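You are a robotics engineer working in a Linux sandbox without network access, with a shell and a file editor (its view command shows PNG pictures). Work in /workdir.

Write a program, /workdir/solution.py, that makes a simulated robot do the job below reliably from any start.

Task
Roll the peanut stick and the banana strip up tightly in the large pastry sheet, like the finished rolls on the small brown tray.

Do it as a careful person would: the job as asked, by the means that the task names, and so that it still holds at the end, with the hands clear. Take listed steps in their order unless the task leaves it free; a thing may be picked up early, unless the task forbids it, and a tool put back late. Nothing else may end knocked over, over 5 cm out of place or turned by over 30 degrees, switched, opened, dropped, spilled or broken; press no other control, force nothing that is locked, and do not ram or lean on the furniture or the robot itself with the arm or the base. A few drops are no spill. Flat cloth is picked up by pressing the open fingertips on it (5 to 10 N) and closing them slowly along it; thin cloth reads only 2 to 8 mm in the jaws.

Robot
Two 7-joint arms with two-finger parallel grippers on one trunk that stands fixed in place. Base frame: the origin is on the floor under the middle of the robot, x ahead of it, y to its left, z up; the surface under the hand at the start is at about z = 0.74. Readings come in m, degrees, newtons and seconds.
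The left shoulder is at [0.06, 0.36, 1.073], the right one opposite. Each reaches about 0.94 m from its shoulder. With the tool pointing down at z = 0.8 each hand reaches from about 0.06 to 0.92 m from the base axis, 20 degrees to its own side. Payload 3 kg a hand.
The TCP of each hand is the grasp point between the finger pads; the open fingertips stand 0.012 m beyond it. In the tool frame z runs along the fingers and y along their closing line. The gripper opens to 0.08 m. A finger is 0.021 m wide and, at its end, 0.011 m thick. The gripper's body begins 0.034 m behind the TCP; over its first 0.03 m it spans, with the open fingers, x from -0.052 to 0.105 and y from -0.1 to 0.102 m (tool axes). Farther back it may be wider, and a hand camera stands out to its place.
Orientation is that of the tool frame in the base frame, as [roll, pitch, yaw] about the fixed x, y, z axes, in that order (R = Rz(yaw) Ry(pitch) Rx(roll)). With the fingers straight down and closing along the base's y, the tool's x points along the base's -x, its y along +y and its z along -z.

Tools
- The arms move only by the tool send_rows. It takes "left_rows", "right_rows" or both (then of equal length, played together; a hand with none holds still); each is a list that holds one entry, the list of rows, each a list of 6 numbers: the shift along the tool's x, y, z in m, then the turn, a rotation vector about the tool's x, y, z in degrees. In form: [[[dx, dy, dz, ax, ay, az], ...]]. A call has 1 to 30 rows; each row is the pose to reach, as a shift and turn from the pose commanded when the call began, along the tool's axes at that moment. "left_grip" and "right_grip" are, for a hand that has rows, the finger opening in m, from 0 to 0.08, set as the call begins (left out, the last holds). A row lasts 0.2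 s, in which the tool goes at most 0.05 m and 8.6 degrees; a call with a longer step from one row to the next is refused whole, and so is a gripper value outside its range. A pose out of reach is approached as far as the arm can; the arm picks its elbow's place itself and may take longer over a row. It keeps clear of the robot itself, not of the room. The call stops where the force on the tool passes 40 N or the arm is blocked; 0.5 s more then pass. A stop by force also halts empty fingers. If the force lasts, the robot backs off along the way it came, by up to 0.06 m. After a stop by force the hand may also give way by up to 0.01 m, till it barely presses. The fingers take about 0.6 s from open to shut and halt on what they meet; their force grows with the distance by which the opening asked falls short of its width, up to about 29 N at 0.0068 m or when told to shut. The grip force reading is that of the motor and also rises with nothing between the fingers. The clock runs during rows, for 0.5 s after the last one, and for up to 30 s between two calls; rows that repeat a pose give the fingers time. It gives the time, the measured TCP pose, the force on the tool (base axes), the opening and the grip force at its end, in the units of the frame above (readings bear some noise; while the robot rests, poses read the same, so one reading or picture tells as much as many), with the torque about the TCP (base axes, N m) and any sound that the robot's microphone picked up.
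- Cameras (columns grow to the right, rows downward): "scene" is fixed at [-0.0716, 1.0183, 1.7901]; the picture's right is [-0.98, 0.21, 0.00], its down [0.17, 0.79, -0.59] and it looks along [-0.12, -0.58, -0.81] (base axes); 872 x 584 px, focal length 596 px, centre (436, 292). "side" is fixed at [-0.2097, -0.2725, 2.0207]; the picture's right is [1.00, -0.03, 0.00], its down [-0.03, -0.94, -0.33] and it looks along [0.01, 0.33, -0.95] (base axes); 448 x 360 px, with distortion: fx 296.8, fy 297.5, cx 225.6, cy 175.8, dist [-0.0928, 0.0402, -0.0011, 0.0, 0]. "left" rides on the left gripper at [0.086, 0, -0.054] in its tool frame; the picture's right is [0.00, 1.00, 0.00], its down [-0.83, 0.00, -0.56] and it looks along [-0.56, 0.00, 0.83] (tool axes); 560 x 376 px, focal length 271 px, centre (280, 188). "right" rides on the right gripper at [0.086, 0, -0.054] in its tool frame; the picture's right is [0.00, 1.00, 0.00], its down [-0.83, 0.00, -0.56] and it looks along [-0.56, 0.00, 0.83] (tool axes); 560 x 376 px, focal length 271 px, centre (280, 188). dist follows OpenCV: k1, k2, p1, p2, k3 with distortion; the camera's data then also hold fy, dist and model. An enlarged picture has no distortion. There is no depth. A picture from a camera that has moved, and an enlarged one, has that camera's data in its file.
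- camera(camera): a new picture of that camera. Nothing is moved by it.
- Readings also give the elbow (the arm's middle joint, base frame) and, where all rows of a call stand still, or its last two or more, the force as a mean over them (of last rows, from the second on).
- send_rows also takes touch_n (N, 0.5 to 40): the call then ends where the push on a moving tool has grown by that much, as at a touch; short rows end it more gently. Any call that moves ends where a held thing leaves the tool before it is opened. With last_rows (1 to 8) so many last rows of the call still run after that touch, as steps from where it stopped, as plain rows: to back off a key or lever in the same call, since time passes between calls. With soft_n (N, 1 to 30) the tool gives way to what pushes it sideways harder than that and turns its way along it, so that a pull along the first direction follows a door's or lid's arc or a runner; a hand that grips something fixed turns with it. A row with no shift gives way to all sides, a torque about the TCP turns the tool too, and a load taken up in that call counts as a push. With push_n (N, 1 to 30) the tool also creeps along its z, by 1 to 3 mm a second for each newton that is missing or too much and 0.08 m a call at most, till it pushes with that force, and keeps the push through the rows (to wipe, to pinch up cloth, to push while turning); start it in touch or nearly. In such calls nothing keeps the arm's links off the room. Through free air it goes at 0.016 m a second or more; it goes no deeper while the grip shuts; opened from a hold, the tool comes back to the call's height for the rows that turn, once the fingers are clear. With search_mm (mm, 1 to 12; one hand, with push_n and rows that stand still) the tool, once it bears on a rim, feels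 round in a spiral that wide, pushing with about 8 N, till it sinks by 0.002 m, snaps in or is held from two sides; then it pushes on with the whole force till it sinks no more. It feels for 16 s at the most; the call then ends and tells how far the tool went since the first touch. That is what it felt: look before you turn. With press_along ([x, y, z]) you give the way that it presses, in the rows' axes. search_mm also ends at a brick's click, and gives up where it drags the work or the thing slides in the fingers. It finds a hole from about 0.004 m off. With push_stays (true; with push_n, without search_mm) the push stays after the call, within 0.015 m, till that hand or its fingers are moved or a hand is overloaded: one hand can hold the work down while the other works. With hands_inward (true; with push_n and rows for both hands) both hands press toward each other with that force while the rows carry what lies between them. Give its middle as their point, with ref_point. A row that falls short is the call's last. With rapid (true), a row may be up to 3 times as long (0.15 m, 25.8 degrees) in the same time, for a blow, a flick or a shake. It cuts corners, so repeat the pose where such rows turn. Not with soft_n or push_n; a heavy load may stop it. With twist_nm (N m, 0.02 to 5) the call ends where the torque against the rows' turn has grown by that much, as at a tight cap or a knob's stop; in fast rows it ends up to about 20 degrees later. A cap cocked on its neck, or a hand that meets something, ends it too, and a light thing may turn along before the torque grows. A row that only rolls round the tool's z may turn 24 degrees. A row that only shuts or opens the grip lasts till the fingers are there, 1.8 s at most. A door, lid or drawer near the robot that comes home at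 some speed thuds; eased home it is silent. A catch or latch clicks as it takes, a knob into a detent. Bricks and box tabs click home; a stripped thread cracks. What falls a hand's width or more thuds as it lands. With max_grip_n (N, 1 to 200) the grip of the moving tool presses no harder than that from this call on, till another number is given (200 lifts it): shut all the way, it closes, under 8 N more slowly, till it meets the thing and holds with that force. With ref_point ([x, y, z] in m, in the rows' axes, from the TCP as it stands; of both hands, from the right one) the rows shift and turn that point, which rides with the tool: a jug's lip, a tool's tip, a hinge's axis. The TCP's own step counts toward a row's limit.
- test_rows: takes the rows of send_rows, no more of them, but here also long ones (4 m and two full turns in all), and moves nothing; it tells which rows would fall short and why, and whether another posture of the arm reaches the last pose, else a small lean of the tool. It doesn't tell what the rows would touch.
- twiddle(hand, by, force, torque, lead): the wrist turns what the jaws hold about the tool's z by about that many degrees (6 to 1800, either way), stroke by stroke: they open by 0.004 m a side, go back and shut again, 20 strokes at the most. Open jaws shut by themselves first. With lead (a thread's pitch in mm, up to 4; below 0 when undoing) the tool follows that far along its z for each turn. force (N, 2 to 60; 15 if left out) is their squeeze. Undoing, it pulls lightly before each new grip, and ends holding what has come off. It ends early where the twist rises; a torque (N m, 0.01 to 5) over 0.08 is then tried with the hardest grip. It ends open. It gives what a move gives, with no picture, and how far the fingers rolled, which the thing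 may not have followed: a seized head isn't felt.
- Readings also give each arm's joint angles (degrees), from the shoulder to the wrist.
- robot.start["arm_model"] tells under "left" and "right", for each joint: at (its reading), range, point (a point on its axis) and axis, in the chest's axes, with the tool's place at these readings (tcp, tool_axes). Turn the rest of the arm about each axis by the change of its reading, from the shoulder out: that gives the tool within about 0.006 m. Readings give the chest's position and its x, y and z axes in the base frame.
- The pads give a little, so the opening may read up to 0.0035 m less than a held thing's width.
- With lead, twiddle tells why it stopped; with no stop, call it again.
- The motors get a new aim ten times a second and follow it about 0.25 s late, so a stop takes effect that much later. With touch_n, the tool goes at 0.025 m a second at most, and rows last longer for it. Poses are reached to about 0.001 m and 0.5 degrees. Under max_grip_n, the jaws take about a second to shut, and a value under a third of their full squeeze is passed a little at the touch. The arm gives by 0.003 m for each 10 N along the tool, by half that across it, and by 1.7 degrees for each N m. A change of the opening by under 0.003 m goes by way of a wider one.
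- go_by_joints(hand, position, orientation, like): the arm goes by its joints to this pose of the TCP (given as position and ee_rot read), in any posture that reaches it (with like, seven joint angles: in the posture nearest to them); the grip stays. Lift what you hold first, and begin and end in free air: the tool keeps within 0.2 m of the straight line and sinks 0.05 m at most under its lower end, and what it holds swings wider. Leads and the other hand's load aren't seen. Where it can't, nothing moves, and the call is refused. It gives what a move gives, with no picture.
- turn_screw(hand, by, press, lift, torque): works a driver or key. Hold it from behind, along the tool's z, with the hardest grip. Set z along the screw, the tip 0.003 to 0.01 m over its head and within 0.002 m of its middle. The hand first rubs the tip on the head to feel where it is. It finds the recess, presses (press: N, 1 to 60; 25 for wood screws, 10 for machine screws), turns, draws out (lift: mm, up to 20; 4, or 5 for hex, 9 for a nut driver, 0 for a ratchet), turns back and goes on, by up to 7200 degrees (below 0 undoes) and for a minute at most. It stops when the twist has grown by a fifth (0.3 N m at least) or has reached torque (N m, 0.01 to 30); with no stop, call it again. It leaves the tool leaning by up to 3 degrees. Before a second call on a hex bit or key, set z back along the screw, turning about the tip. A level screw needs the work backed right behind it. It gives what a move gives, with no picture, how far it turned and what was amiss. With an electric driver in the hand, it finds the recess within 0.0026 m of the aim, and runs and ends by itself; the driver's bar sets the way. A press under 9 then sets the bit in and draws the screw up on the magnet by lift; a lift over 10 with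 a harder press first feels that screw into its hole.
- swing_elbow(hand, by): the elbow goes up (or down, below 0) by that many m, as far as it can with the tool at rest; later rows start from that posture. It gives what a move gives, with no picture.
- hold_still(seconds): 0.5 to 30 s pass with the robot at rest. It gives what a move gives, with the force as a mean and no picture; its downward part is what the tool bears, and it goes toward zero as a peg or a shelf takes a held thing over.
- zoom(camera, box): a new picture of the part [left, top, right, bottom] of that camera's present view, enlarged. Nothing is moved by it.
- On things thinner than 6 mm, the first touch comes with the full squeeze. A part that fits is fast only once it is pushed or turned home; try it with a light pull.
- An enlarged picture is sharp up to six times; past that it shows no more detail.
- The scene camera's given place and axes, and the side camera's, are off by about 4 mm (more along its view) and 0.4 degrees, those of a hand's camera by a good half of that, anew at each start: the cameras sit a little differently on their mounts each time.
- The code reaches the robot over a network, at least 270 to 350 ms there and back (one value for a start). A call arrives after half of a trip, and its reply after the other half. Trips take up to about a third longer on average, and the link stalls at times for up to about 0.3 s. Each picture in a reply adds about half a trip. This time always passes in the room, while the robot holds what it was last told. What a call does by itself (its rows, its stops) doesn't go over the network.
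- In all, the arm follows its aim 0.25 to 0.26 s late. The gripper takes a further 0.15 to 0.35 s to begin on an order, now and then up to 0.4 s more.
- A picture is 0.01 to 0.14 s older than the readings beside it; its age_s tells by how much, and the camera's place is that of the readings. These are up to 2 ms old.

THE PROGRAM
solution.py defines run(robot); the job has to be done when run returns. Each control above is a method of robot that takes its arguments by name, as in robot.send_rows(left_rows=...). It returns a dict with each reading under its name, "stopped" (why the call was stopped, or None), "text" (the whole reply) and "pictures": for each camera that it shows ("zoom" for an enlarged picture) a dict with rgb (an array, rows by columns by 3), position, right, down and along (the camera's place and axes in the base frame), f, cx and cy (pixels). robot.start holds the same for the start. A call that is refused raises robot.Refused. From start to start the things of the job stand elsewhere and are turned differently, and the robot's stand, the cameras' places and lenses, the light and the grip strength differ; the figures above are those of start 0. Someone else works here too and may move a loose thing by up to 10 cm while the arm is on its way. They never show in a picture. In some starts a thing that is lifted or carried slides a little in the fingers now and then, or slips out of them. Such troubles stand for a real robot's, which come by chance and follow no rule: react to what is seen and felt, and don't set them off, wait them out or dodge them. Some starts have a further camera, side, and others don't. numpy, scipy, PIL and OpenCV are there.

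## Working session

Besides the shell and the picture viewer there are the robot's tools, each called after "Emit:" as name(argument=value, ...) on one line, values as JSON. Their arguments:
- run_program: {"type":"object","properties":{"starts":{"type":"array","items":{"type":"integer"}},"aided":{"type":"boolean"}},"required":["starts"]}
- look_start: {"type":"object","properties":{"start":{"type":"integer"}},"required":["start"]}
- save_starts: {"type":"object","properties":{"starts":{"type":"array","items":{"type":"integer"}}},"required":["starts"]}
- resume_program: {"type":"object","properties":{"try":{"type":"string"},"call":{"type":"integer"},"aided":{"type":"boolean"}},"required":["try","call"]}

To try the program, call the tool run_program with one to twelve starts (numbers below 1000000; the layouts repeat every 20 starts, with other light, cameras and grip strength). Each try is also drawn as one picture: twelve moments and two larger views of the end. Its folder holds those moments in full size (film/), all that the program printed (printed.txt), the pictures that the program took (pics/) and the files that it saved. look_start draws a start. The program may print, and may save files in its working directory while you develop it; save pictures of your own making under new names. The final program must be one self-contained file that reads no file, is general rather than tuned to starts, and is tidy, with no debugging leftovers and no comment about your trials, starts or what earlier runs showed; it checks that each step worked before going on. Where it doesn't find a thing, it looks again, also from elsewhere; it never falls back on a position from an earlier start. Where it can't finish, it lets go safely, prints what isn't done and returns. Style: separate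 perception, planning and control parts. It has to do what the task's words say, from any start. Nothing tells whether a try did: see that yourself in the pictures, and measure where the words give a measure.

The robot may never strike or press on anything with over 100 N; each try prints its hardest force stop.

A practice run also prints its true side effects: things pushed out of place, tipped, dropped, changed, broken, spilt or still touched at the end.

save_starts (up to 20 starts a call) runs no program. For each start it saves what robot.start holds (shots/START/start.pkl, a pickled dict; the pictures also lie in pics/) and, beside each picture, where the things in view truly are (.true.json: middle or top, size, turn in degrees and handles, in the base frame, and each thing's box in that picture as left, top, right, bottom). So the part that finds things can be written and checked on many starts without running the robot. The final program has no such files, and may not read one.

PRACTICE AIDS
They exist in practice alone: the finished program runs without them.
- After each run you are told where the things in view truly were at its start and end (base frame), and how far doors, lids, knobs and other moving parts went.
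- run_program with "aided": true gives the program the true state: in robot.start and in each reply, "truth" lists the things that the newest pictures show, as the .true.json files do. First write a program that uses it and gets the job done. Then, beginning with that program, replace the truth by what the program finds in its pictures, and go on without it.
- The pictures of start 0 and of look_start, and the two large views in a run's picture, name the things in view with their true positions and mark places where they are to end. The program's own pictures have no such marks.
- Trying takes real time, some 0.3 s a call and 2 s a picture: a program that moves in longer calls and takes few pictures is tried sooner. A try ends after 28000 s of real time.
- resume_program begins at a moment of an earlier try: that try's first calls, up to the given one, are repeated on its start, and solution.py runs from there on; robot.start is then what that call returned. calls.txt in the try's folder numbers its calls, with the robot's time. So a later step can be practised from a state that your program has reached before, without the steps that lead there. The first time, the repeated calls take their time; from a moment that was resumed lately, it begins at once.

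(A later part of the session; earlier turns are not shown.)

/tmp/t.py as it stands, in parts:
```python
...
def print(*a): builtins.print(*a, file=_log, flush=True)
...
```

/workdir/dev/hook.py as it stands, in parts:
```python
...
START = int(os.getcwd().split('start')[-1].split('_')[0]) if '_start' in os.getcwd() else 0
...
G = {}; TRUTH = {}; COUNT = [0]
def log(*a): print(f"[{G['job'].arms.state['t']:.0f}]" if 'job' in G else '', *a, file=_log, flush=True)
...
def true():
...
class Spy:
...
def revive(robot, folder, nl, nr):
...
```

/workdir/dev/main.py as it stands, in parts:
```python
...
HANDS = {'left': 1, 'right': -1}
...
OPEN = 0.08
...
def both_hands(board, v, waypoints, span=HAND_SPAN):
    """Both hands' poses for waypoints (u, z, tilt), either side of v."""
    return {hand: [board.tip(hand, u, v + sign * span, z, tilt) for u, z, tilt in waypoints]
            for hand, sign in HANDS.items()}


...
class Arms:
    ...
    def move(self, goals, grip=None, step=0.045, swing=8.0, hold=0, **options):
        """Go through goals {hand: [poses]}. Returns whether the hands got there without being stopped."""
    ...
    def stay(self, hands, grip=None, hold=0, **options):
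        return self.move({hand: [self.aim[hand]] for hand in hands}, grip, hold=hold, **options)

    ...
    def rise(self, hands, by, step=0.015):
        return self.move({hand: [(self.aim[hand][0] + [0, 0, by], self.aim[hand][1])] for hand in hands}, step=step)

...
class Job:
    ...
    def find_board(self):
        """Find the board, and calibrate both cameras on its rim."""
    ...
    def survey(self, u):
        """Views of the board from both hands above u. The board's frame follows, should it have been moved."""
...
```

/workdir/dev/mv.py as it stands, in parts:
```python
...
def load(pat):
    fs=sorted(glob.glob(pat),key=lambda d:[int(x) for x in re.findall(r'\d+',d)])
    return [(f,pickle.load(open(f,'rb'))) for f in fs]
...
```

```bash
cd /workdir && cat runs/037_start652/log.txt | cut -c1-600; sed -E 's/F\[[^]]*\] w [0-9.]+ g [0-9.]+//g' runs/037_start652/calls.log | cut -c1-260
```

```text
[190] start [([0.3621, 0.457, 1.1461], [-32.9, 73.3, 78.5, 133.3, -85.8, 70.6, 6.4]), ([0.1238, -0.5727, 1.3139], [-94.5, 42.7, 99.6, 162.4, -63.8, 48.3, -26.8])]
[227] t: 226.7
left_position: [0.3522, 0.0737, 0.8267]
left_ee_rot: [-154.8, -0.2, 88.6]
left_force: [1.0, 1.0, 0.3]
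left_torque: [-0.04, 0.03, 0.0]
left_grip_width: 0.0801
left_grip_force: 0.1
left_joint angles: [-38.4, 51.0, 71.6, 137.9, -41.6, 57.3, -23.0]
left_elbow: [0.3157, 0.462, 1.2509]
right_position: [0.3488, -0.0616, 0.8264]
right_ee_rot: [155.0, 0.3, -91.5]
right_force: [-0.5, 1.2, -0.4]
right_torque: [-0.01, 0.02, 0.02]
right_grip_width: 0.0803
right_grip_force: 0.1
right_joint angles: [-32.7, 41.9, 67.4, 139.2, -30.9, 49.6, -27.2]
right_elbow: [0.2994, -0.4207, 1.2885]
chest position: [0.0001, 0.0002, 1.0729]
chest axes: [[1.0, 0.0001, -0.0001], [-0.0001, 1.0, -0.0002], [0.0001, 0.0002, 1.0]]
[228] t: 228.3
left_position: [0.3522, 0.0736, 0.8269]
left_ee_rot: [-154.7, -0.2, 88.5]
left_force: [-0.2, -0.8, -0.9]
left_torque: [0.02, -0.01, -0.01]
left_grip_width: 0.0801
left_grip_force: 0.0
left_joint angles: [-38.3, 50.9, 71.6, 137.9, -41.5, 57.3, -23.1]
left_elbow: [0.3157, 0.462, 1.2509]
right_position: [0.3488, -0.0619, 0.8265]
right_ee_rot: [155.0, 0.3, -91.5]
right_force: [-0.1, -0.3, -0.2]
right_torque: [0.06, 0.04, -0.02]
right_grip_width: 0.0803
right_grip_force: 0.0
right_joint angles: [-41.7, 65.2, 75.6, 136.4, -54.0, 64.6, -11.5]
right_elbow: [0.3338, -0.4971, 1.1842]
chest position: [0.0001, -0.0002, 1.0729]
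chest axes: [[1.0, -0.0001, -0.0001], [0.0001, 1.0, 0.0001], [0.0001, -0.0001, 1.0]]
[232]    MOVE FAILED stopped in row 6 (left hand): the arm was blocked (arm near the robot's body); the commanded pose is now the measured one [('left', array([21.5, -0.3,  1.4])), ('right', array([21.5, -0.1, -0.7]))] {}
[192.8] None send_rows {'max_grip_n': 200, 'left_rows': 5, 'left_grip': 0.08} | l [-60.4 104.  110. ]  E[ 23  53 130] q[-64  47  98 162 -67  52   1] | r [ -58.9 -106.   110.4]  E[ 19 -46 136] q[-66  30 104 162 -52  38  -2] 
[194.3] None send_rows {'left_rows': 2} | l [-40.8  62.3  59.7]  E[ 29  46 129] q[-42  44  78 153 -73  46   7] | r [-40.9 -60.   62.1]  E[ 23 -37 135] q[-29  24  70 153 -53  29   1] 
[197.1] None send_rows {'left_rows': 10} | l [-59.6  58.   60.3]  E[ 28  45 129] q[-41  44  79 154 -74  45  10] | r [-59.9 -59.4  58.8]  E[ 23 -36 135] q[-28  23  71 155 -54  27   4] 
[198.2] None send_rows {'left_rows': 1} | l [-41.   60.7  59.3]  E[ 29  45 129] q[-42  44  78 152 -73  46   8] | r [-39.4 -60.   60. ]  E[ 24 -37 135] q[-28  24  69 153 -54  28   1] 
[201.3] None send_rows {'left_rows': 11} | l [-58.4  59.2  60.5]  E[ 29  45 129] q[-42  44  79 154 -74  45  10] | r [-60.8 -60.8  59.9]  E[ 23 -36 135] q[-28  22  71 156 -53  27   3] 
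[202.4] None send_rows {'left_rows': 1} | l [-40.7  60.3  60.6]  E[ 29  45 129] q[-42  44  78 152 -73  45   7] | r [-40.6 -60.3  60.1]  E[ 24 -37 135] q[-28  24  70 153 -54  28   1] 
[205.3] None send_rows {'left_rows': 10} | l [-59.6  60.6  60. ]  E[ 29  45 129] q[-42  44  79 155 -74  45  10] | r [-59.5 -59.8  60.7]  E[ 22 -36 135] q[-29  23  72 155 -54  27   3] 
[207.8] None send_rows {'left_rows': 3} | l [-103.6   67.5   58.5]  E[ 12  30 139] q[ -2   2  54 164 -81  17  40] | r [-102.4  -67.9   59.2]  E[ 14 -30 138] q[-10   6  65 161 -78  22  41] 
[210.7] None send_rows {'left_rows': 10} | l [-105.    67.6   50.7]  E[ 14  30 138] q[ -2   5  54 162 -86  19  44] | r [-105.1  -67.8   50.7]  E[ 16 -30 138] q[ -8  10  63 160 -83  25  45] 
[215.1] None send_rows {'left_rows': 18} | l [ 0.4 68.6 61.3]  E[ 26  36 133] q[-22  28  58 140 -12  47 -45] | r [ -0.8 -67.8  60. ]  E[ 30 -43 128] q[-34  44  68 139 -33  51 -26] 
[217.3] None send_rows {'left_rows': 6} | l [-104.8   69.3   59.7]  E[ 11  30 139] q[  7   1  46 164 -81  16  40] | r [-103.3  -67.5   60.7]  E[ 13 -29 139] q[ -7   4  63 161 -77  21  41] 
[220.3] None send_rows {'left_rows': 11} | l [-102.6   67.    49.5]  E[ 13  29 138] q[  7   5  45 162 -86  19  44] | r [-104.4  -67.8   49.4]  E[ 16 -30 138] q[ -5  10  60 160 -83  25  45] 
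[224.8] None send_rows {'left_rows': 18} | l [ 0.1 66.7 60.1]  E[ 23  33 134] q[-10  21  47 140  -1  46 -53] | r [ -0.6 -68.5  59.4]  E[ 30 -42 129] q[-33  42  67 139 -31  50 -27] 
[226.7] None swing_elbow {'hand': 'left', 'by': -0.1} | l [-0.3 67.1 59.8]  E[ 32  46 125] q[-38  51  72 138 -42  57 -23] 
[228.3] None swing_elbow {'hand': 'right', 'by': -0.1} | r [ -0.1 -68.5  59.6]  E[ 33 -50 118] q[-42  65  76 136 -54  65 -12] 
[231.6] None send_rows {'left_rows': 6} | l [-84.3  68.2  60.9]  E[ 13  30 139] q[ -7   3  54 164 -57  12  11] | r [-84.3 -67.5  58.8]  E[ 15 -31 138] q[ -9   7  58 161 -61  17  19] stopped in row 6 (left hand): the arm was blocked (arm near the robot'
[237.5] None send_rows {'left_rows': 25} | l [-103.2   68.    49.3]  E[ 14  30 138] q[  0   6  52 162 -87  20  44] | r [-102.2  -68.9   49.8]  E[ 15 -29 138] q[  0   8  55 160 -82  23  44] 
[242.0] None send_rows {'left_rows': 18} | l [-0.3 68.  60.6]  E[ 26  37 133] q[-25  29  60 141 -15  46 -43] | r [ -1.2 -67.1  59. ]  E[ 29 -41 130] q[-30  38  65 139 -26  48 -30] 
[244.1] None send_rows {'left_rows': 6} | l [-103.1   68.4   58.7]  E[ 12  30 139] q[  8   1  45 164 -81  16  40] | r [-102.8  -68.    62.6]  E[ 12 -29 139] q[  2   2  54 162 -74  20  39] 
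[247.6] None send_rows {'left_rows': 13} | l [-104.1   67.5   51.1]  E[ 13  29 138] q[  8   4  45 162 -85  18  43] | r [-104.7  -68.2   48. ]  E[ 15 -29 138] q[  3   8  53 160 -82  23  45] 
[252.3] None send_rows {'left_rows': 19} | l [-0.  68.4 59.4]  E[ 24  33 135] q[ -9  21  46 141   0  46 -53] | r [  0.1 -67.7  60.4]  E[ 28 -40 131] q[-28  35  64 140 -22  47 -33] 
```

```bash
cd /workdir && grep -E " (29[0-9]|30[0-9])\." runs/036_start652/calls.txt; grep -h "MOVE FAILED.*40 N" runs/0[23]*_start512/log.txt | cut -c1-90
cat > dev/exp.py <<'E'

def run(robot):
    job=revive(robot,'036_start652',24,25); A=job.arms
    try:
        log('start',[ (A.state[h+'_elbow'],A.state[h+'_joint angles']) for h in HANDS], A.state['text'])
        B=job.board
        g=both_hands(B,-0.001,[(-0.015,0.025,25)])
        call={}
        for h in HANDS:
            s,R=A.aim[h]; p,Q=g[h][0]
            call[h+'_rows']=[[[*(R.T@(p-s)*k).tolist(),*(Rotation.from_matrix(R.T@Q).as_rotvec(degrees=True)*k).tolist()] for k in (0.25,0.5,0.75,1)]]
        log(robot.test_rows(**call)['text'])
        for h in HANDS:
            r=A.state=A.robot.swing_elbow(hand=h,by=-0.1)
        A.move(g,step=0.007,swing=4)
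    except Exception: log(traceback.format_exc()); print('CRASH')
E
cat dev/main.py dev/hook.py dev/exp.py > solution.py
```

```text
158 290.6 s send_rows
159 292.9 s send_rows
160 294.4 s send_rows
161 296.0 s send_rows
162 297.6 s send_rows
163 300.0 s send_rows
164 302.1 s send_rows
165 305.7 s send_rows
166 307.5 s send_rows
167 309.6 s send_rows
[207]    MOVE FAILED stopped in row 3 (right hand): the force on the tool passed its limit
[217]    MOVE FAILED stopped in row 4 (right hand): the force on the tool passed its limit
[227]    MOVE FAILED stopped in row 4 (right hand): the force on the tool passed its limit
[238]    MOVE FAILED stopped in row 4 (right hand): the force on the tool passed its limit
[248]    MOVE FAILED stopped in row 5 (left hand): the force on the tool passed its limit 
[259]    MOVE FAILED stopped in row 3 (right hand): the force on the tool passed its limit
[227]    MOVE FAILED stopped in row 2 (left hand): the force on the tool passed its limit 
[222]    MOVE FAILED stopped in row 6 (left hand): the force on the tool passed its limit 
```

Emit:
resume_program(try="runs/036_start652", call=164, aided=true)

```text
start 652: the program ran to its end; ended at 298 s after 4 calls; force stops 3, the hardest at 40 N; side effects: none; picture: runs/038_start652/film.png
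truly, at the start (base frame, m): large pastry sheet middle [0.329, 0.0, 0.756]; peanut stick middle [0.328, 0.275, 0.752], turned -88.0 degrees; banana strip middle [0.413, 0.26, 0.752], turned -90.0 degrees; finished pastry roll middle [0.598, 0.059, 0.754], turned -86.0 degrees; blue pastry board middle [0.345, 0.007, 0.748], turned -92.0 degrees; small brown tray middle [0.628, 0.06, 0.751], turned -89.0 degrees; finished pastry roll middle [0.656, 0.06, 0.754], turned -93.0 degrees; filling dish middle [0.385, 0.26, 0.745], turned -90.0 degrees
truly, at the end (base frame, m): large pastry sheet middle [0.278, 0.008, 0.761]; blue pastry board middle [0.345, 0.008, 0.748], turned -92.0 degrees; filling dish middle [0.385, 0.26, 0.745], turned -90.0 degrees; finished pastry roll middle [0.598, 0.059, 0.754], turned -86.0 degrees; small brown tray middle [0.628, 0.06, 0.751], turned -89.0 degrees; finished pastry roll middle [0.656, 0.06, 0.754], turned -93.0 degrees
```

```bash
cd /workdir; cat runs/038_start652/log.txt | cut -c1-900; sed -E 's/F\[[^]]*\] w [0-9.]+ g [0-9.]+//g' runs/038_start652/calls.log | cut -c1-300
```

```text
[292] start [([0.2691, 0.425, 1.3131], [-38.4, 35.1, 69.8, 143.1, -22.3, 53.1, -39.6]), ([0.2268, -0.3567, 1.3519], [-22.4, 20.7, 57.6, 144.6, 1.0, 47.5, -50.3])] t: 292.0
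left_position: [0.3362, 0.1043, 0.8373]
left_ee_rot: [-151.0, -0.1, 87.1]
left_force: [0.1, 0.1, 0.0]
left_torque: [-0.04, 0.03, 0.0]
left_grip_width: 0.0
left_grip_force: 22.7
left_joint angles: [-38.4, 35.1, 69.8, 143.1, -22.3, 53.1, -39.6]
left_elbow: [0.2691, 0.425, 1.3131]
right_position: [0.329, -0.0914, 0.8357]
right_ee_rot: [150.6, -0.6, -93.3]
right_force: [0.4, 0.7, 0.2]
right_torque: [-0.01, 0.0, 0.01]
right_grip_width: 0.0001
right_grip_force: 25.4
right_joint angles: [-22.4, 20.7, 57.6, 144.6, 1.0, 47.5, -50.3]
right_elbow: [0.2268, -0.3567, 1.3519]
left joints allow a turn about the tool's z of: [200.0, -180.0]
right joints allow a turn about the tool's z of: [180.0, -200.0]
chest position: [-0.0004, 0.0002, 1.0729]
chest axes: [[1.0, 0.0, 0.0005], [0.0, 1.0, -0.0002], [-0.0005, 0.0002, 1.0]]
stops so far: 4, the hardest at 40 N
[292] every row is in reach
[294.1] None swing_elbow {'hand': 'left', 'by': -0.1} | l [-17.3  97.3  70.7]  E[ 31  51 123] q[-47  58  77 141 -46  65 -22] 
[295.9] None swing_elbow {'hand': 'right', 'by': -0.1} | r [-19.4 -99.   68.5]  E[ 30 -49 125] q[-44  51  74 142 -38  58 -21] 
[298.3] None send_rows {'left_rows': 8} | l [-14.2  66.3  24.5]  E[ 34  47 121] q[-38  59  68 138 -52  57 -17] | r [-13.8 -70.   24.5]  E[ 33 -45 124] q[-33  53  65 139 -45  50 -18] 
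```

```bash
cd /workdir && cat > dev/exp.py <<'E'

def run(robot):
    job=G['job']=Job(Spy(robot)); A=job.arms
    try:
        job.find_board(); job.survey(-0.06); B=job.board
        k=START//20%3
        G['tag']='press'
        for tilt in ([25,12,-4],[12,25,-4],[-4,12,25])[k]:
          for rep in range(2):
            t=np.radians(tilt); lead=0.017 if tilt<0 else 0.011; op=0.012 if tilt<0 else 0.0
            def P(u,z): return both_hands(B,-0.005,[(u-np.sign(tilt)*lead*np.cos(t),z+lead*abs(np.sin(t)),tilt)],span=0.06)
            u0=-0.08
            A.move(P(u0,0.03),op); A.move(P(u0,0.004),step=0.012)
            def cat(*g): return {h:sum([x[h] for x in g],[]) for h in HANDS}
            ok=A.move(cat(P(u0,0.002),P(u0-0.001,-0.0014),P(u0-0.004,-0.0014),P(u0,-0.0014)),step=0.0025,hold=10)
            f=[A.state[h+'_force'] for h in HANDS]
            if ok: ok=A.stay(HANDS,hold=10)
            log('tilt',str(tilt),ok,f,[A.state[h+'_force'] for h in HANDS])
            A.rise(HANDS,0.03)
        G['tag']='arc'
        for tilt in (-15,-12):
            A.move(both_hands(B,0,[(-0.06,0.11,0)],span=0.105),OPEN)
            for h in HANDS: A.state=A.robot.swing_elbow(hand=h,by=-0.1)
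            A.move(both_hands(B,0,[(-0.104,0.06,tilt)]),step=0.02,swing=4)
            A.move(both_hands(B,0,[(-0.104,0.02,tilt)]),step=0.0007)
            A.move(both_hands(B,0,[(-0.08,0.05,-5)]),step=0.007,swing=4)
            for h in HANDS: A.state=A.robot.swing_elbow(hand=h,by=-0.1)
            A.move(both_hands(B,0,[(-0.05,0.07,0),(0.0,0.03,25)]),step=0.007,swing=4)
    except Exception: log(traceback.format_exc()); print('CRASH')
E
cat dev/main.py dev/hook.py dev/exp.py > solution.py
```

```text
(no output)
```

Emit:
run_program(starts=[612,632,652], aided=true)

```text
start 612: the program ran to its end; ended at 170 s after 72 calls; force stops 1, the hardest at 40 N; side effects: none; picture: runs/039_start612/film.png
truly, at the start (base frame, m): large pastry sheet middle [0.329, 0.0, 0.756]; peanut stick middle [0.328, 0.275, 0.752], turned -88.0 degrees; banana strip middle [0.413, 0.26, 0.752], turned -90.0 degrees; finished pastry roll middle [0.598, 0.059, 0.754], turned -86.0 degrees; finished pastry roll middle [0.656, 0.06, 0.754], turned -93.0 degrees; small brown tray middle [0.628, 0.059, 0.751], turned -89.0 degrees; blue pastry board middle [0.345, 0.007, 0.748], turned -92.0 degrees; filling dish middle [0.385, 0.26, 0.745], turned -90.0 degrees
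truly, at the end (base frame, m): large pastry sheet middle [0.327, -0.002, 0.756]; peanut stick middle [0.328, 0.275, 0.752], turned -88.0 degrees; banana strip middle [0.413, 0.26, 0.752], turned -90.0 degrees; blue pastry board middle [0.345, 0.007, 0.748], turned -92.0 degrees; filling dish middle [0.385, 0.26, 0.745], turned -90.0 degrees; finished pastry roll middle [0.598, 0.059, 0.754], turned -86.0 degrees; small brown tray middle [0.628, 0.059, 0.751], turned -89.0 degrees; finished pastry roll middle [0.656, 0.06, 0.754], turned -93.0 degrees

start 632: the program ran to its end; ended at 174 s after 72 calls; force stops 0; side effects: none; picture: runs/039_start632/film.png
truly, at the start (base frame, m): large pastry sheet middle [0.329, 0.0, 0.756]; peanut stick middle [0.328, 0.275, 0.752], turned -88.0 degrees; banana strip middle [0.413, 0.26, 0.752], turned -90.0 degrees; finished pastry roll middle [0.598, 0.059, 0.754], turned -86.0 degrees; blue pastry board middle [0.345, 0.007, 0.748], turned -92.0 degrees; small brown tray middle [0.628, 0.059, 0.751], turned -89.0 degrees; finished pastry roll middle [0.656, 0.06, 0.754], turned -93.0 degrees; filling dish middle [0.385, 0.26, 0.745], turned -90.0 degrees
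truly, at the end (base frame, m): large pastry sheet middle [0.327, 0.0, 0.756]; peanut stick middle [0.328, 0.275, 0.752], turned -88.0 degrees; banana strip middle [0.413, 0.26, 0.752], turned -90.0 degrees; blue pastry board middle [0.345, 0.007, 0.748], turned -92.0 degrees; filling dish middle [0.385, 0.26, 0.745], turned -90.0 degrees; finished pastry roll middle [0.598, 0.059, 0.754], turned -86.0 degrees; small brown tray middle [0.628, 0.059, 0.751], turned -89.0 degrees; finished pastry roll middle [0.656, 0.06, 0.754], turned -93.0 degrees

start 652: the program ran to its end; ended at 177 s after 72 calls; force stops 0; side effects: none; picture: runs/039_start652/film.png
truly, at the start (base frame, m): large pastry sheet middle [0.329, 0.0, 0.756]; peanut stick middle [0.328, 0.275, 0.752], turned -88.0 degrees; banana strip middle [0.413, 0.26, 0.752], turned -90.0 degrees; finished pastry roll middle [0.598, 0.059, 0.754], turned -86.0 degrees; blue pastry board middle [0.345, 0.007, 0.748], turned -92.0 degrees; small brown tray middle [0.628, 0.06, 0.751], turned -89.0 degrees; finished pastry roll middle [0.656, 0.06, 0.754], turned -93.0 degrees; filling dish middle [0.385, 0.26, 0.745], turned -90.0 degrees
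truly, at the end (base frame, m): large pastry sheet middle [0.328, 0.0, 0.756]; peanut stick middle [0.328, 0.275, 0.752], turned -88.0 degrees; banana strip middle [0.413, 0.26, 0.752], turned -90.0 degrees; blue pastry board middle [0.345, 0.007, 0.748], turned -92.0 degrees; filling dish middle [0.385, 0.26, 0.745], turned -90.0 degrees; finished pastry roll middle [0.598, 0.059, 0.754], turned -86.0 degrees; small brown tray middle [0.628, 0.06, 0.751], turned -89.0 degrees; finished pastry roll middle [0.656, 0.06, 0.754], turned -93.0 degrees
```

```bash
cd /workdir && for d in runs/039_*; do echo == $d; grep -e tilt -e FAILED -e GAP $d/log.txt | cut -c1-200; grep " arc " $d/calls.log | sed -E 's/F\[[^]]*\] w [0-9.]+ g [0-9.]+//g' | cut -c1-230; done
```

```text
== runs/039_start612
[53] tilt 25 True [[-0.5, 1.4, 7.9], [-4.2, 0.3, 8.2]] [[0.1, 1.6, 7.7], [-2.3, -0.3, 8.4]]
[64] tilt 25 True [[-1.2, -0.2, 8.0], [-1.9, 0.0, 5.9]] [[-1.3, 0.5, 7.1], [-0.4, -0.3, 5.9]]
[76] tilt 12 True [[-1.3, 0.7, 6.3], [-0.9, -0.4, 5.8]] [[-0.6, 0.8, 7.7], [-0.3, -1.0, 6.1]]
[88] tilt 12 True [[-1.2, 1.7, 5.8], [-2.9, -1.4, 6.5]] [[0.2, 1.9, 7.5], [-1.9, -1.8, 6.0]]
[98]    MOVE FAILED stopped in row 5 (left hand): the force on the tool passed its limit at 40 N (the readings are from after the stop); the commanded pose is now the measured one [('left', array([-0.
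[98] tilt -4 False [[0.9, -0.5, 1.2], [-1.9, 0.7, 6.6]] [[0.5, 0.1, 1.0], [-0.7, -0.6, 1.7]]
[110] tilt -4 True [[0.6, 2.0, 6.0], [-1.4, -0.6, 7.6]] [[0.2, 1.5, 5.3], [0.6, -0.8, 9.2]]
[142]    MOVE FAILED stopped in row 7 (left hand): the arm was blocked (arm near the other arm); the commanded pose is now the measured one [('left', array([-61.3,   1. ,  37.4])), ('right', array([-5
[142]    GAP 0.135
[164]    GAP 0.138
[166]    MOVE FAILED stopped in row 4 (left hand): the arm was blocked (arm near the other arm); the commanded pose is now the measured one [('left', array([-14.4,   0.5, -20.4])), ('right', array([-1
[166]    GAP 0.132
[170]    MOVE FAILED stopped in row 3 (left hand): the arm was blocked (arm near the other arm); the commanded pose is now the measured one [('left', array([-97.5,   3. ,   4.9])), ('right', array([-9
[170]    GAP 0.134
[112.9] arc send_rows {'max_grip_n': 200, 'left_rows': 3, 'left_grip': 0.08} | l [-60.6 104.5 111.7]  E[ 18  48 135] q[-71  33 106 164 -55  40  -7] | r [ -59.6 -105.5  109.6]  E[ 28 -56 121] q[-57  66  94 159 -78  69  12] 
[114.2] arc swing_elbow {'hand': 'left', 'by': -0.1} | l [-60.8 104.7 111.6]  E[ 21  51 132] q[-67  41 101 163 -62  47  -2] 
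[115.8] arc swing_elbow {'hand': 'right', 'by': -0.1} | r [ -59.4 -105.6  109.6]  E[ 31 -57 111] q[-56  84  92 159 -86  85  14] 
[119.4] arc send_rows {'left_rows': 4} | l [-104.    67.6   60.2]  E[ 11  29 139] q[-67   0 118 165 -69  12  27] | r [-102.2  -66.2   61.4]  E[  9 -27 139] q[-53  -4 110 164 -52  12  20] 
[126.2] arc send_rows {'left_rows': 30} | l [-103.6   68.6   38.3]  E[  8  24 138] q[-67 -12 119 164 -67   2  29] | r [-105.9  -68.2   40.3]  E[  7 -23 137] q[-60 -12 120 164 -45   4  17] 
[133.3] arc send_rows {'left_rows': 30} | l [-103.7   68.9   19.1]  E[  7  19 135] q[-66 -21 120 162 -67  -6  33] | r [-106.6  -69.2   19.2]  E[  6 -20 136] q[-66 -19 127 164 -41  -2  16] 
[135.6] arc send_rows {'left_rows': 7} | l [-80.1  69.   50. ]  E[ 12  28 138] q[-106   -4  158  166  -21    8  -19] | r [-80.7 -66.6  49.8]  E[ 11 -26 138] q[-101   -6  157  163  -13    9  -19] 
[138.2] arc swing_elbow {'hand': 'left', 'by': -0.1} | l [-80.4  68.9  49.7]  E[  3  23 137] q[-45 -16 114 163  49  12 -69] 
[139.4] arc swing_elbow {'hand': 'right', 'by': -0.1} | r [-80.5 -66.7  50.1]  E[ 11 -26 138] q[-101   -5  157  163  -13    9  -19] 
[142.1] arc send_rows {'left_rows': 16} | l [-56.   67.3  66.3]  E[  8  27 139] q[-50  -6 106 163  17  16 -52] | r [-54.7 -68.2  66.7]  E[ 12 -27 138] q[-99  -3 153 160   3  16 -37] stopped in row 7 (left hand): the arm was blocke
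[143.9] arc send_rows {'max_grip_n': 200, 'left_rows': 2, 'left_grip': 0.08} | l [-60.  105.6 111.1]  E[ -1  29 138] q[ -2 -22  59 166  38  31 -71] | r [ -60.6 -103.5  110.6]  E[ 11 -38 139] q[-95  14 140 166 -20  26 -24] 
[145.7] arc swing_elbow {'hand': 'left', 'by': -0.1} | l [-60.1 105.7 110.9]  E[-13  20 129] q[-21 -48  82 162  68  53 -90] 
[147.9] arc swing_elbow {'hand': 'right', 'by': -0.1} | r [ -61.  -103.   110.7]  E[ 24 -50 130] q[-59  45  97 160 -66  50   7] 
[150.4] arc send_rows {'left_rows': 4} | l [-105.3   67.6   59.8]  E[-17  22 126] q[-14 -51 102 163  85  38 -82] | r [-103.2  -70.4   58.8]  E[  9 -27 139] q[-54  -4 111 165 -41   9   9] 
[157.3] arc send_rows {'left_rows': 30} | l [-103.5   68.5   38.3]  E[-17  20 124] q[-19 -53 108 161  91  37 -85] | r [-103.7  -67.5   39.9]  E[  7 -23 137] q[-65 -11 125 165 -28   3   1] 
[163.6] arc send_rows {'left_rows': 27} | l [-102.9   68.    18.7]  E[-20  20 119] q[-18 -64 111 160  99  46 -86] | r [-103.7  -66.7   20.5]  E[  7 -21 136] q[-74 -16 135 164 -24  -1  -1] 
[165.8] arc send_rows {'left_rows': 6} | l [-93.6  68.1  29.8]  E[-23  21 108] q[-13 -84 107 160 103  69 -85] | r [-94.3 -67.5  30.9]  E[ 10 -23 137] q[-83 -11 142 164 -23   3  -6] stopped in row 4 (left hand): the arm was blocked
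[167.3] arc swing_elbow {'hand': 'left', 'by': -0.1} | l [-93.8  68.1  29.7]  E[-23  24 101] q[ -9 -97 108 161 108  82 -82] 
[168.4] arc swing_elbow {'hand': 'right', 'by': -0.1} | r [-94.5 -67.4  30.9]  E[ 10 -23 137] q[-83 -11 141 164 -23   3  -6] 
[169.7] arc send_rows {'left_rows': 19} | l [-90.6  68.3  33.9]  E[-23  23 101] q[-10 -98 107 161 108  83 -83] | r [-91.6 -66.6  33.8]  E[ 10 -23 137] q[-85 -10 143 164 -22   4  -8] stopped in row 3 (left hand): the arm was blocke
== runs/039_start632
[54] tilt 12 True [[-0.1, 3.4, 11.6], [-2.4, -2.0, 6.0]] [[-0.2, 2.1, 9.2], [-1.3, -2.7, 7.0]]
[65] tilt 12 True [[-1.6, 2.2, 6.8], [-0.6, -2.7, 5.7]] [[-1.2, 1.6, 6.4], [-0.9, -2.3, 6.6]]
[77] tilt 25 True [[-2.0, 1.7, 7.6], [-2.6, -1.9, 5.9]] [[-2.1, 2.3, 7.1], [-1.1, -1.5, 5.9]]
[88] tilt 25 True [[-3.0, 1.8, 8.1], [-2.2, -2.0, 5.5]] [[-0.2, 1.3, 7.3], [0.4, -2.0, 6.7]]
[100] tilt -4 True [[-2.2, 1.8, 8.4], [0.0, -2.3, 9.0]] [[-2.2, 1.4, 7.7], [0.7, -2.5, 9.2]]
[112] tilt -4 True [[-2.1, 1.2, 4.4], [0.0, -1.1, 6.4]] [[-1.1, 2.0, 4.9], [0.3, -1.4, 7.0]]
[144]    MOVE FAILED stopped in row 7 (left hand): the arm was blocked (arm near the other arm); the commanded pose is now the measured one [('left', array([-59.1,   1.3,  38.4])), ('right', array([-5
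[174]    MOVE FAILED stopped in row 7 (left hand): the arm was blocked (arm near the other arm); the commanded pose is now the measured one [('left', array([-57.2,   1.5,  38.2])), ('right', array([-5
[174]    GAP 0.137
[114.7] arc send_rows {'max_grip_n': 200, 'left_rows': 3, 'left_grip': 0.08} | l [-60.7 105.7 110.7]  E[ 20  50 134] q[-68  38 102 163 -60  44  -3] | r [ -60.9 -105.   110.2]  E[ 29 -56 120] q[-57  67  94 159 -78  70  13] 
[115.9] arc swing_elbow {'hand': 'left', 'by': -0.1} | l [-60.7 105.8 110.8]  E[ 21  51 132] q[-67  41 101 163 -62  47  -2] 
[117.5] arc swing_elbow {'hand': 'right', 'by': -0.1} | r [ -62.1 -104.2  110.7]  E[ 31 -57 110] q[-55  86  93 159 -86  87  15] 
[121.3] arc send_rows {'left_rows': 4} | l [-103.1   67.9   60.9]  E[ 11  29 139] q[-64   0 115 165 -67  12  25] | r [-103.2  -66.9   59.7]  E[  9 -27 139] q[-50  -5 108 164 -50  10  18] 
[128.2] arc send_rows {'left_rows': 30} | l [-103.6   68.1   39.4]  E[  9  24 138] q[-65 -12 118 165 -63   2  25] | r [-103.6  -68.3   39.4]  E[  6 -23 138] q[-59 -13 119 165 -40   3  13] 
[134.9] arc send_rows {'left_rows': 29} | l [-104.    68.3   18.7]  E[  6  19 135] q[-67 -21 121 164 -60  -6  27] | r [-103.6  -68.8   20.3]  E[  6 -20 136] q[-66 -19 127 164 -37  -2  12] 
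[137.0] arc send_rows {'left_rows': 6} | l [-80.6  67.3  50.4]  E[ 12  28 139] q[-106   -4  158  166  -18    8  -22] | r [-80.7 -68.   49.8]  E[ 11 -27 138] q[-99  -5 155 164 -13   9 -19] 
[139.6] arc swing_elbow {'hand': 'left', 'by': -0.1} | l [-80.7  67.   50.5]  E[  3  22 137] q[-44 -16 114 163  48  13 -69] 
[140.8] arc swing_elbow {'hand': 'right', 'by': -0.1} | r [-80.5 -67.8  49.6]  E[ 11 -26 138] q[-99  -5 155 163 -13   9 -19] 
[143.7] arc send_rows {'left_rows': 16} | l [-53.9  67.6  67.3]  E[ 10  27 139] q[-56  -4 110 162  12  16 -49] | r [-54.2 -68.9  67. ]  E[ 11 -28 138] q[-104   -3  157  160    2   17  -37] stopped in row 7 (left hand): the arm was
[145.7] arc send_rows {'max_grip_n': 200, 'left_rows': 2, 'left_grip': 0.08} | l [-59.8 106.1 110.3]  E[ 14  43 138] q[-81  22 118 166 -39  31 -17] | r [ -59.4 -105.6  110.5]  E[ 10 -37 140] q[-98  13 143 166 -19  26 -26] 
[147.2] arc swing_elbow {'hand': 'left', 'by': -0.1} | l [-59.4 105.7 110.1]  E[ 20  50 133] q[-67  39 101 163 -61  45  -3] 
[149.5] arc swing_elbow {'hand': 'right', 'by': -0.1} | r [ -59.2 -105.6  110.2]  E[ 24 -51 130] q[-60  45  97 161 -66  50   6] 
[152.2] arc send_rows {'left_rows': 4} | l [-103.7   67.3   60.1]  E[ 11  30 139] q[-59   0 110 166 -56  10  14] | r [-103.8  -67.6   58.1]  E[  9 -27 139] q[-56  -5 113 165 -42  10  10] 
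[159.1] arc send_rows {'left_rows': 30} | l [-104.2   68.2   38.8]  E[  8  24 138] q[-65 -10 119 167 -44   1   8] | r [-104.1  -67.5   39.9]  E[  8 -23 137] q[-64 -11 124 165 -32   3   4] 
[165.6] arc send_rows {'left_rows': 28} | l [-105.1   68.1   20. ]  E[  8  21 136] q[-72 -17 128 166 -40  -5   7] | r [-104.3  -67.3   21.4]  E[  7 -21 136] q[-72 -16 133 164 -28  -1   2] 
[167.6] arc send_rows {'left_rows': 6} | l [-79.6  68.2  50.1]  E[ 11  27 138] q[-103   -4  155  166  -18    8  -22] | r [-79.7 -69.   50.1]  E[ 11 -26 138] q[-97  -5 153 164 -12   9 -21] 
[170.2] arc swing_elbow {'hand': 'left', 'by': -0.1} | l [-79.1  68.5  49.6]  E[  3  22 137] q[-45 -16 114 163  49  12 -70] 
[171.4] arc swing_elbow {'hand': 'right', 'by': -0.1} | r [-79.9 -69.1  49.9]  E[ 11 -26 138] q[-97  -5 153 164 -12   9 -20] 
[174.3] arc send_rows {'left_rows': 16} | l [-52.1  67.9  67.1]  E[ 10  28 139] q[-57  -4 111 162  13  16 -50] | r [-52.5 -67.4  67.5]  E[ 11 -27 138] q[-93  -3 147 160   4  17 -39] stopped in row 7 (left hand): the arm was blocke
== runs/039_start652
[57] tilt -4 True [[0.0, 0.7, 7.1], [0.4, -1.4, 11.4]] [[0.6, -0.3, 7.0], [-0.8, -0.5, 11.5]]
[68] tilt -4 True [[-2.0, -0.1, 3.5], [-2.0, -0.4, 3.2]] [[-0.9, 0.4, 3.8], [-0.2, -0.4, 3.2]]
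[81] tilt 12 True [[-1.1, 2.1, 9.8], [-0.2, -0.3, 6.3]] [[-0.7, 0.6, 7.2], [-0.6, -0.8, 6.1]]
[92] tilt 12 True [[-1.6, -0.1, 10.9], [-0.8, 0.1, 2.4]] [[-0.9, 0.1, 10.0], [-0.4, 0.2, 3.2]]
[104] tilt 25 True [[-1.3, 1.6, 6.9], [-3.3, -3.1, 5.4]] [[-0.6, 1.8, 7.1], [-1.3, -2.2, 7.1]]
[115] tilt 25 True [[-1.6, 0.7, 4.2], [-1.0, -0.1, 4.1]] [[-1.7, 0.4, 4.8], [-0.8, -0.3, 4.3]]
[146]    MOVE FAILED stopped in row 7 (left hand): the arm was blocked (arm near the other arm); the commanded pose is now the measured one [('left', array([-60.1,  -0.1,  38.2])), ('right', array([-5
[176]    MOVE FAILED stopped in row 7 (left hand): the arm was blocked (arm near the other arm); the commanded pose is now the measured one [('left', array([-59.5,   2.3,  37.8])), ('right', array([-5
[176]    GAP 0.137
[118.2] arc send_rows {'max_grip_n': 200, 'left_rows': 4, 'left_grip': 0.08} | l [-59.3 104.5 108.5]  E[ 21  50 132] q[-66  40 100 163 -62  46  -2] | r [ -58.9 -105.7  109.9]  E[ 29 -57 118] q[-57  71  93 159 -80  74  13] 
[119.5] arc swing_elbow {'hand': 'left', 'by': -0.1} | l [-59.  104.4 108.7]  E[ 22  51 131] q[-65  43  99 162 -64  48  -1] 
[120.9] arc swing_elbow {'hand': 'right', 'by': -0.1} | r [ -59.7 -105.8  109.9]  E[ 31 -58 108] q[-56  90  92 159 -88  90  14] 
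[124.7] arc send_rows {'left_rows': 4} | l [-104.4   67.    59.1]  E[ 11  29 139] q[-63  -1 114 165 -66  11  24] | r [-104.2  -68.9   59.1]  E[ 10 -27 139] q[-58  -4 115 164 -55  11  22] 
[131.6] arc send_rows {'left_rows': 30} | l [-104.1   68.7   39.4]  E[  8  24 137] q[-66 -12 118 165 -63   1  25] | r [-104.3  -67.6   39.4]  E[  7 -23 137] q[-63 -12 121 164 -47   3  18] 
[137.6] arc send_rows {'left_rows': 26} | l [-104.    69.1   20.7]  E[  7  19 135] q[-67 -20 121 163 -62  -6  27] | r [-104.5  -66.5   20.8]  E[  7 -20 136] q[-68 -18 127 163 -44  -2  17] 
[139.7] arc send_rows {'left_rows': 6} | l [-80.   69.3  50.7]  E[ 12  28 138] q[-107   -4  159  166  -17    8  -23] | r [-80.4 -68.7  50.3]  E[ 11 -26 138] q[-101   -5  156  164  -14    9  -19] 
[142.3] arc swing_elbow {'hand': 'left', 'by': -0.1} | l [-80.4  68.4  50.5]  E[  3  22 137] q[-44 -16 114 163  50  13 -71] 
[143.4] arc swing_elbow {'hand': 'right', 'by': -0.1} | r [-80.3 -68.6  50. ]  E[ 11 -26 138] q[-101   -5  156  164  -14    9  -19] 
[146.3] arc send_rows {'left_rows': 16} | l [-54.9  66.3  67.1]  E[  9  27 139] q[-58  -4 112 162  13  17 -50] | r [-53.6 -68.9  67.7]  E[ 12 -28 138] q[-106   -3  159  160    2   17  -37] stopped in row 7 (left hand): the arm was
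[148.0] arc send_rows {'max_grip_n': 200, 'left_rows': 2, 'left_grip': 0.08} | l [-60.5 106.3 108.6]  E[ 15  43 138] q[-81  21 118 166 -40  30 -18] | r [ -60.5 -104.4  110.1]  E[ 11 -37 140] q[-100   13  146  166  -17   26  -27] 
[149.6] arc swing_elbow {'hand': 'left', 'by': -0.1} | l [-60.3 105.8 108.4]  E[ 22  51 132] q[-66  42  99 163 -64  47  -1] 
[152.0] arc swing_elbow {'hand': 'right', 'by': -0.1} | r [ -60.2 -104.5  110. ]  E[ 24 -51 130] q[-60  46  97 160 -66  51   7] 
[154.9] arc send_rows {'left_rows': 4} | l [-104.    67.1   61.4]  E[ 11  30 139] q[-60   0 110 166 -57  11  15] | r [-103.9  -68.4   61.3]  E[ 10 -28 139] q[-63  -2 118 165 -46  11  13] 
[161.8] arc send_rows {'left_rows': 30} | l [-103.1   67.1   40.7]  E[  9  25 138] q[-66 -10 120 167 -43   1   6] | r [-103.5  -68.4   39.2]  E[  8 -24 137] q[-68 -11 127 165 -35   3   6] 
[168.6] arc send_rows {'left_rows': 30} | l [-103.7   67.6   20.4]  E[  8  21 136] q[-73 -16 129 166 -39  -5   5] | r [-104.4  -67.8   18.3]  E[  8 -20 136] q[-75 -16 135 164 -31  -2   4] 
[170.7] arc send_rows {'left_rows': 6} | l [-79.3  67.6  49.4]  E[ 12  27 138] q[-104   -4  156  166  -15    7  -24] | r [-78.5 -69.4  51.5]  E[ 11 -26 138] q[-100   -5  156  164  -13   10  -21] 
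[172.9] arc swing_elbow {'hand': 'left', 'by': -0.1} | l [-79.9  67.9  49.4]  E[  7  24 138] q[-57 -10 121 165  27   9 -54] 
[174.1] arc swing_elbow {'hand': 'right', 'by': -0.1} | r [-78.7 -69.1  51.1]  E[ 11 -26 138] q[-100   -5  155  164  -13   10  -20] 
[176.5] arc send_rows {'left_rows': 16} | l [-54.4  68.7  66.7]  E[  9  27 139] q[-54  -5 109 162  15  16 -51] | r [-54.7 -67.3  66.4]  E[ 11 -27 138] q[-96  -3 150 160   3  16 -37] stopped in row 7 (left hand): the arm was blocke
```

```bash
cd /workdir && ls -la dev dev/old | head -70; ls runs | head -60; grep -l -i pinch dev/*.py dev/old/* runs/*/solution.py 2>/dev/null; ls runs/004* | head -40
```

```text
dev:
total 17532
drwxr-xr-x 3 agent agent    4096 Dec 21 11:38 .
drwxr-xr-x 7 agent agent    4096 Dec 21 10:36 ..
-rw-r--r-- 1 agent agent      88 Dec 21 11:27 blank.png
-rw-r--r-- 1 agent agent    1758 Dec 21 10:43 c1.py
-rw-r--r-- 1 agent agent    2449 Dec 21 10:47 c2.py
-rw-r--r-- 1 agent agent    4640 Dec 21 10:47 core.py
-rw-r--r-- 1 agent agent    1298 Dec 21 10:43 dbg.py
-rw-r--r-- 1 agent agent    1598 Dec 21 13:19 exp.py
-rw-r--r-- 1 agent agent    7645 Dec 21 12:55 hook.py
-rw-r--r-- 1 agent agent 1275018 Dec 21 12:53 m.png
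-rw-r--r-- 1 agent agent 2799945 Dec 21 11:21 m2.png
-rw-r--r-- 1 agent agent 2714790 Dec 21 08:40 m_left.png
-rw-r--r-- 1 agent agent 2582575 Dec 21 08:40 m_right.png
-rw-r--r-- 1 agent agent 4352545 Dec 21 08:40 m_scene.png
-rw-r--r-- 1 agent agent 4067345 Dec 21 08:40 m_side.png
-rw-r--r-- 1 agent agent   38913 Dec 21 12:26 main.py
-rw-r--r-- 1 agent agent     931 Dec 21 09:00 mm.py
-rw-r--r-- 1 agent agent     955 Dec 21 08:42 mont.py
-rw-r--r-- 1 agent agent     902 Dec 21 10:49 mv.py
-rw-r--r-- 1 agent agent     233 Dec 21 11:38 mx.py
drwxr-xr-x 2 agent agent    4096 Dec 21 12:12 old
-rw-r--r-- 1 agent agent    2811 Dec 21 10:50 per.py
-rw-r--r-- 1 agent agent    2725 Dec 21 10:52 per2.py
-rw-r--r-- 1 agent agent     256 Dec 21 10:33 t1.py
-rw-r--r-- 1 agent agent     413 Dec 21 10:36 t2.py
-rw-r--r-- 1 agent agent     722 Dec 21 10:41 t3.py
-rw-r--r-- 1 agent agent     930 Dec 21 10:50 t4.py
-rw-r--r-- 1 agent agent    1305 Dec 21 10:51 t5.py
-rw-r--r-- 1 agent agent    1230 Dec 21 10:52 t6.py
-rw-r--r-- 1 agent agent    1399 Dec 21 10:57 t7.py
-rw-r--r-- 1 agent agent       1 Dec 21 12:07 var.txt

dev/old:
total 124
drwxr-xr-x 2 agent agent  4096 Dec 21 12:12 .
drwxr-xr-x 3 agent agent  4096 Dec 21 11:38 ..
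-rw-r--r-- 1 agent agent  1018 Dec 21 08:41 e1.py
-rw-r--r-- 1 agent agent   886 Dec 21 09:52 e10.py
-rw-r--r-- 1 agent agent  1501 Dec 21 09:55 e11.py
-rw-r--r-- 1 agent agent  1072 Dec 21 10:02 e12.py
-rw-r--r-- 1 agent agent  2194 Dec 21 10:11 e13.py
-rw-r--r-- 1 agent agent   962 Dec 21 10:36 e14.py
-rw-r--r-- 1 agent agent  1545 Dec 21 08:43 e2.py
-rw-r--r-- 1 agent agent  1263 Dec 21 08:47 e3.py
-rw-r--r-- 1 agent agent  1895 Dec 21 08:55 e4.py
-rw-r--r-- 1 agent agent  2023 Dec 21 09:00 e5.py
-rw-r--r-- 1 agent agent  2253 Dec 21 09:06 e6.py
-rw-r--r-- 1 agent agent  1622 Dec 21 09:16 e7.py
-rw-r--r-- 1 agent agent  1010 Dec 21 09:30 e8.py
-rw-r--r-- 1 agent agent  1451 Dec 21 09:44 e9.py
-rw-r--r-- 1 agent agent  7661 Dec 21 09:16 lib.py
-rw-r--r-- 1 agent agent  3576 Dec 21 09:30 lib2.py
-rw-r--r-- 1 agent agent  3190 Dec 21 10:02 lib3.py
-rw-r--r-- 1 agent agent  6249 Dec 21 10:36 lib4.py
-rw-r--r-- 1 agent agent 36636 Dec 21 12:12 main1.py
002_start0
003_start0
004_start0
006_start0
006_start20
006_start40
006_start60
007_start0
007_start20
007_start40
007_start60
008_start0
008_start20
008_start40
008_start60
009_start0
009_start100
009_start20
009_start40
009_start60
009_start80
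010_start0
010_start100
010_start20
010_start40
010_start60
010_start80
011_start0
011_start100
011_start20
011_start40
011_start60
011_start80
012_start11
012_start111
012_start31
012_start51
012_start71
012_start91
013_start108
013_start128
013_start148
013_start28
013_start48
013_start68
013_start8
013_start88
014_start108
014_start128
014_start148
014_start28
014_start48
014_start68
014_start8
014_start88
015_start108
015_start28
015_start48
015_start68
015_start8
dev/old/e2.py
dev/old/e3.py
dev/old/e4.py
dev/old/e5.py
dev/old/e6.py
dev/old/lib.py
dev/old/lib2.py
runs/003_start0/solution.py
runs/004_start0/solution.py
runs/006_start0/solution.py
runs/006_start20/solution.py
runs/006_start40/solution.py
runs/006_start60/solution.py
runs/007_start0/solution.py
runs/007_start20/solution.py
runs/007_start40/solution.py
runs/007_start60/solution.py
runs/008_start0/solution.py
runs/008_start20/solution.py
runs/008_start40/solution.py
runs/008_start60/solution.py
runs/009_start0/solution.py
runs/009_start100/solution.py
runs/009_start20/solution.py
runs/009_start40/solution.py
runs/009_start60/solution.py
runs/009_start80/solution.py
runs/010_start0/solution.py
runs/010_start100/solution.py
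runs/010_start20/solution.py
runs/010_start40/solution.py
runs/010_start60/solution.py
runs/010_start80/solution.py
runs/011_start0/solution.py
runs/011_start100/solution.py
runs/011_start20/solution.py
runs/011_start40/solution.py
runs/011_start60/solution.py
runs/011_start80/solution.py
runs/012_start11/solution.py
runs/012_start111/solution.py
runs/012_start31/solution.py
runs/012_start51/solution.py
runs/012_start71/solution.py
runs/012_start91/solution.py
runs/013_start108/solution.py
runs/013_start128/solution.py
runs/013_start148/solution.py
runs/013_start28/solution.py
runs/013_start48/solution.py
runs/013_start68/solution.py
runs/013_start8/solution.py
runs/013_start88/solution.py
runs/014_start108/solution.py
runs/014_start128/solution.py
runs/014_start148/solution.py
runs/014_start28/solution.py
runs/014_start48/solution.py
runs/014_start68/solution.py
runs/014_start8/solution.py
runs/014_start88/solution.py
runs/015_start108/solution.py
runs/015_start28/solution.py
runs/015_start48/solution.py
runs/015_start68/solution.py
runs/015_start8/solution.py
runs/015_start88/solution.py
runs/016_start68/solution.py
runs/017_start10/solution.py
runs/017_start11/solution.py
runs/017_start26/solution.py
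runs/017_start30/solution.py
runs/017_start31/solution.py
calls.txt
film
film.png
pics
printed.txt
solution.py
x01_Apinch.png
x02_Alift.png
x03_Arel.png
x04_Bpinch.png
x05_Blift.png
x06_Brel.png
x07_Cpinch.png
x08_Clift.png
x09_Crel.png
```

```bash
cd /workdir && python3 - <<'E'
import json,glob,numpy as np
for k in range(20):
    t=json.load(open(glob.glob(f'shots/{k}/pics/*scene*.true.json')[0])); t=t if isinstance(t,list) else t.get('things',t)
    b=[x for x in t if 'board' in x['name']][0]; c=np.array(b['centre']); y=np.radians(b['yaw']+90)
    R=np.array([[np.cos(y),-np.sin(y)],[np.sin(y),np.cos(y)]])
    out=[]
    for u,z,tilt in ((-0.104,0.0,-20),(-0.045,0,0),(-0.005,0.025,-25)):
        D=[]
        for s in (1,-1):
            w=c[:2]+R@[u+0.222*np.sin(np.radians(tilt)),s*0.068]; wz=0.756+z+0.222*np.cos(np.radians(tilt))
            D.append(np.linalg.norm([w[0]-0.06,w[1]-s*0.36,wz-1.073]))
        out.append(np.round(D,3))
    print(k,c[:2],*out)
E
```

```text
0 [0.444 0.011] [0.359 0.387] [0.452 0.464] [0.41  0.427]
1 [ 0.47  -0.147] [0.495 0.298] [0.58 0.4 ] [0.542 0.354]
2 [ 0.467 -0.097] [0.479 0.313] [0.539 0.427] [0.51  0.378]
3 [ 0.475 -0.047] [0.428 0.355] [0.51  0.454] [0.473 0.41 ]
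4 [0.441 0.01 ] [0.371 0.372] [0.447 0.463] [0.411 0.422]
5 [0.461 0.012] [0.38  0.385] [0.461 0.479] [0.423 0.437]
6 [ 0.512 -0.154] [0.519 0.329] [0.614 0.434] [0.573 0.388]
7 [ 0.509 -0.038] [0.445 0.382] [0.529 0.488] [0.491 0.442]
8 [ 0.49  -0.032] [0.423 0.377] [0.512 0.474] [0.472 0.431]
9 [ 0.362 -0.003] [0.335 0.334] [0.403 0.398] [0.369 0.365]
10 [ 0.526 -0.041] [0.459 0.392] [0.544 0.502] [0.505 0.454]
11 [0.363 0.007] [0.329 0.341] [0.396 0.406] [0.362 0.373]
12 [0.345 0.007] [0.318 0.34 ] [0.385 0.395] [0.351 0.365]
13 [0.39  0.053] [0.315 0.379] [0.382 0.459] [0.348 0.421]
14 [ 0.5   -0.045] [0.434 0.379] [0.529 0.474] [0.487 0.431]
15 [ 0.483 -0.054] [0.44  0.355] [0.521 0.458] [0.484 0.412]
16 [ 0.496 -0.098] [0.466 0.349] [0.563 0.442] [0.521 0.4  ]
17 [ 0.447 -0.106] [0.464 0.298] [0.533 0.401] [0.5   0.355]
18 [ 0.511 -0.104] [0.514 0.344] [0.573 0.466] [0.545 0.414]
19 [ 0.473 -0.039] [0.419 0.361] [0.504 0.457] [0.465 0.413]
```

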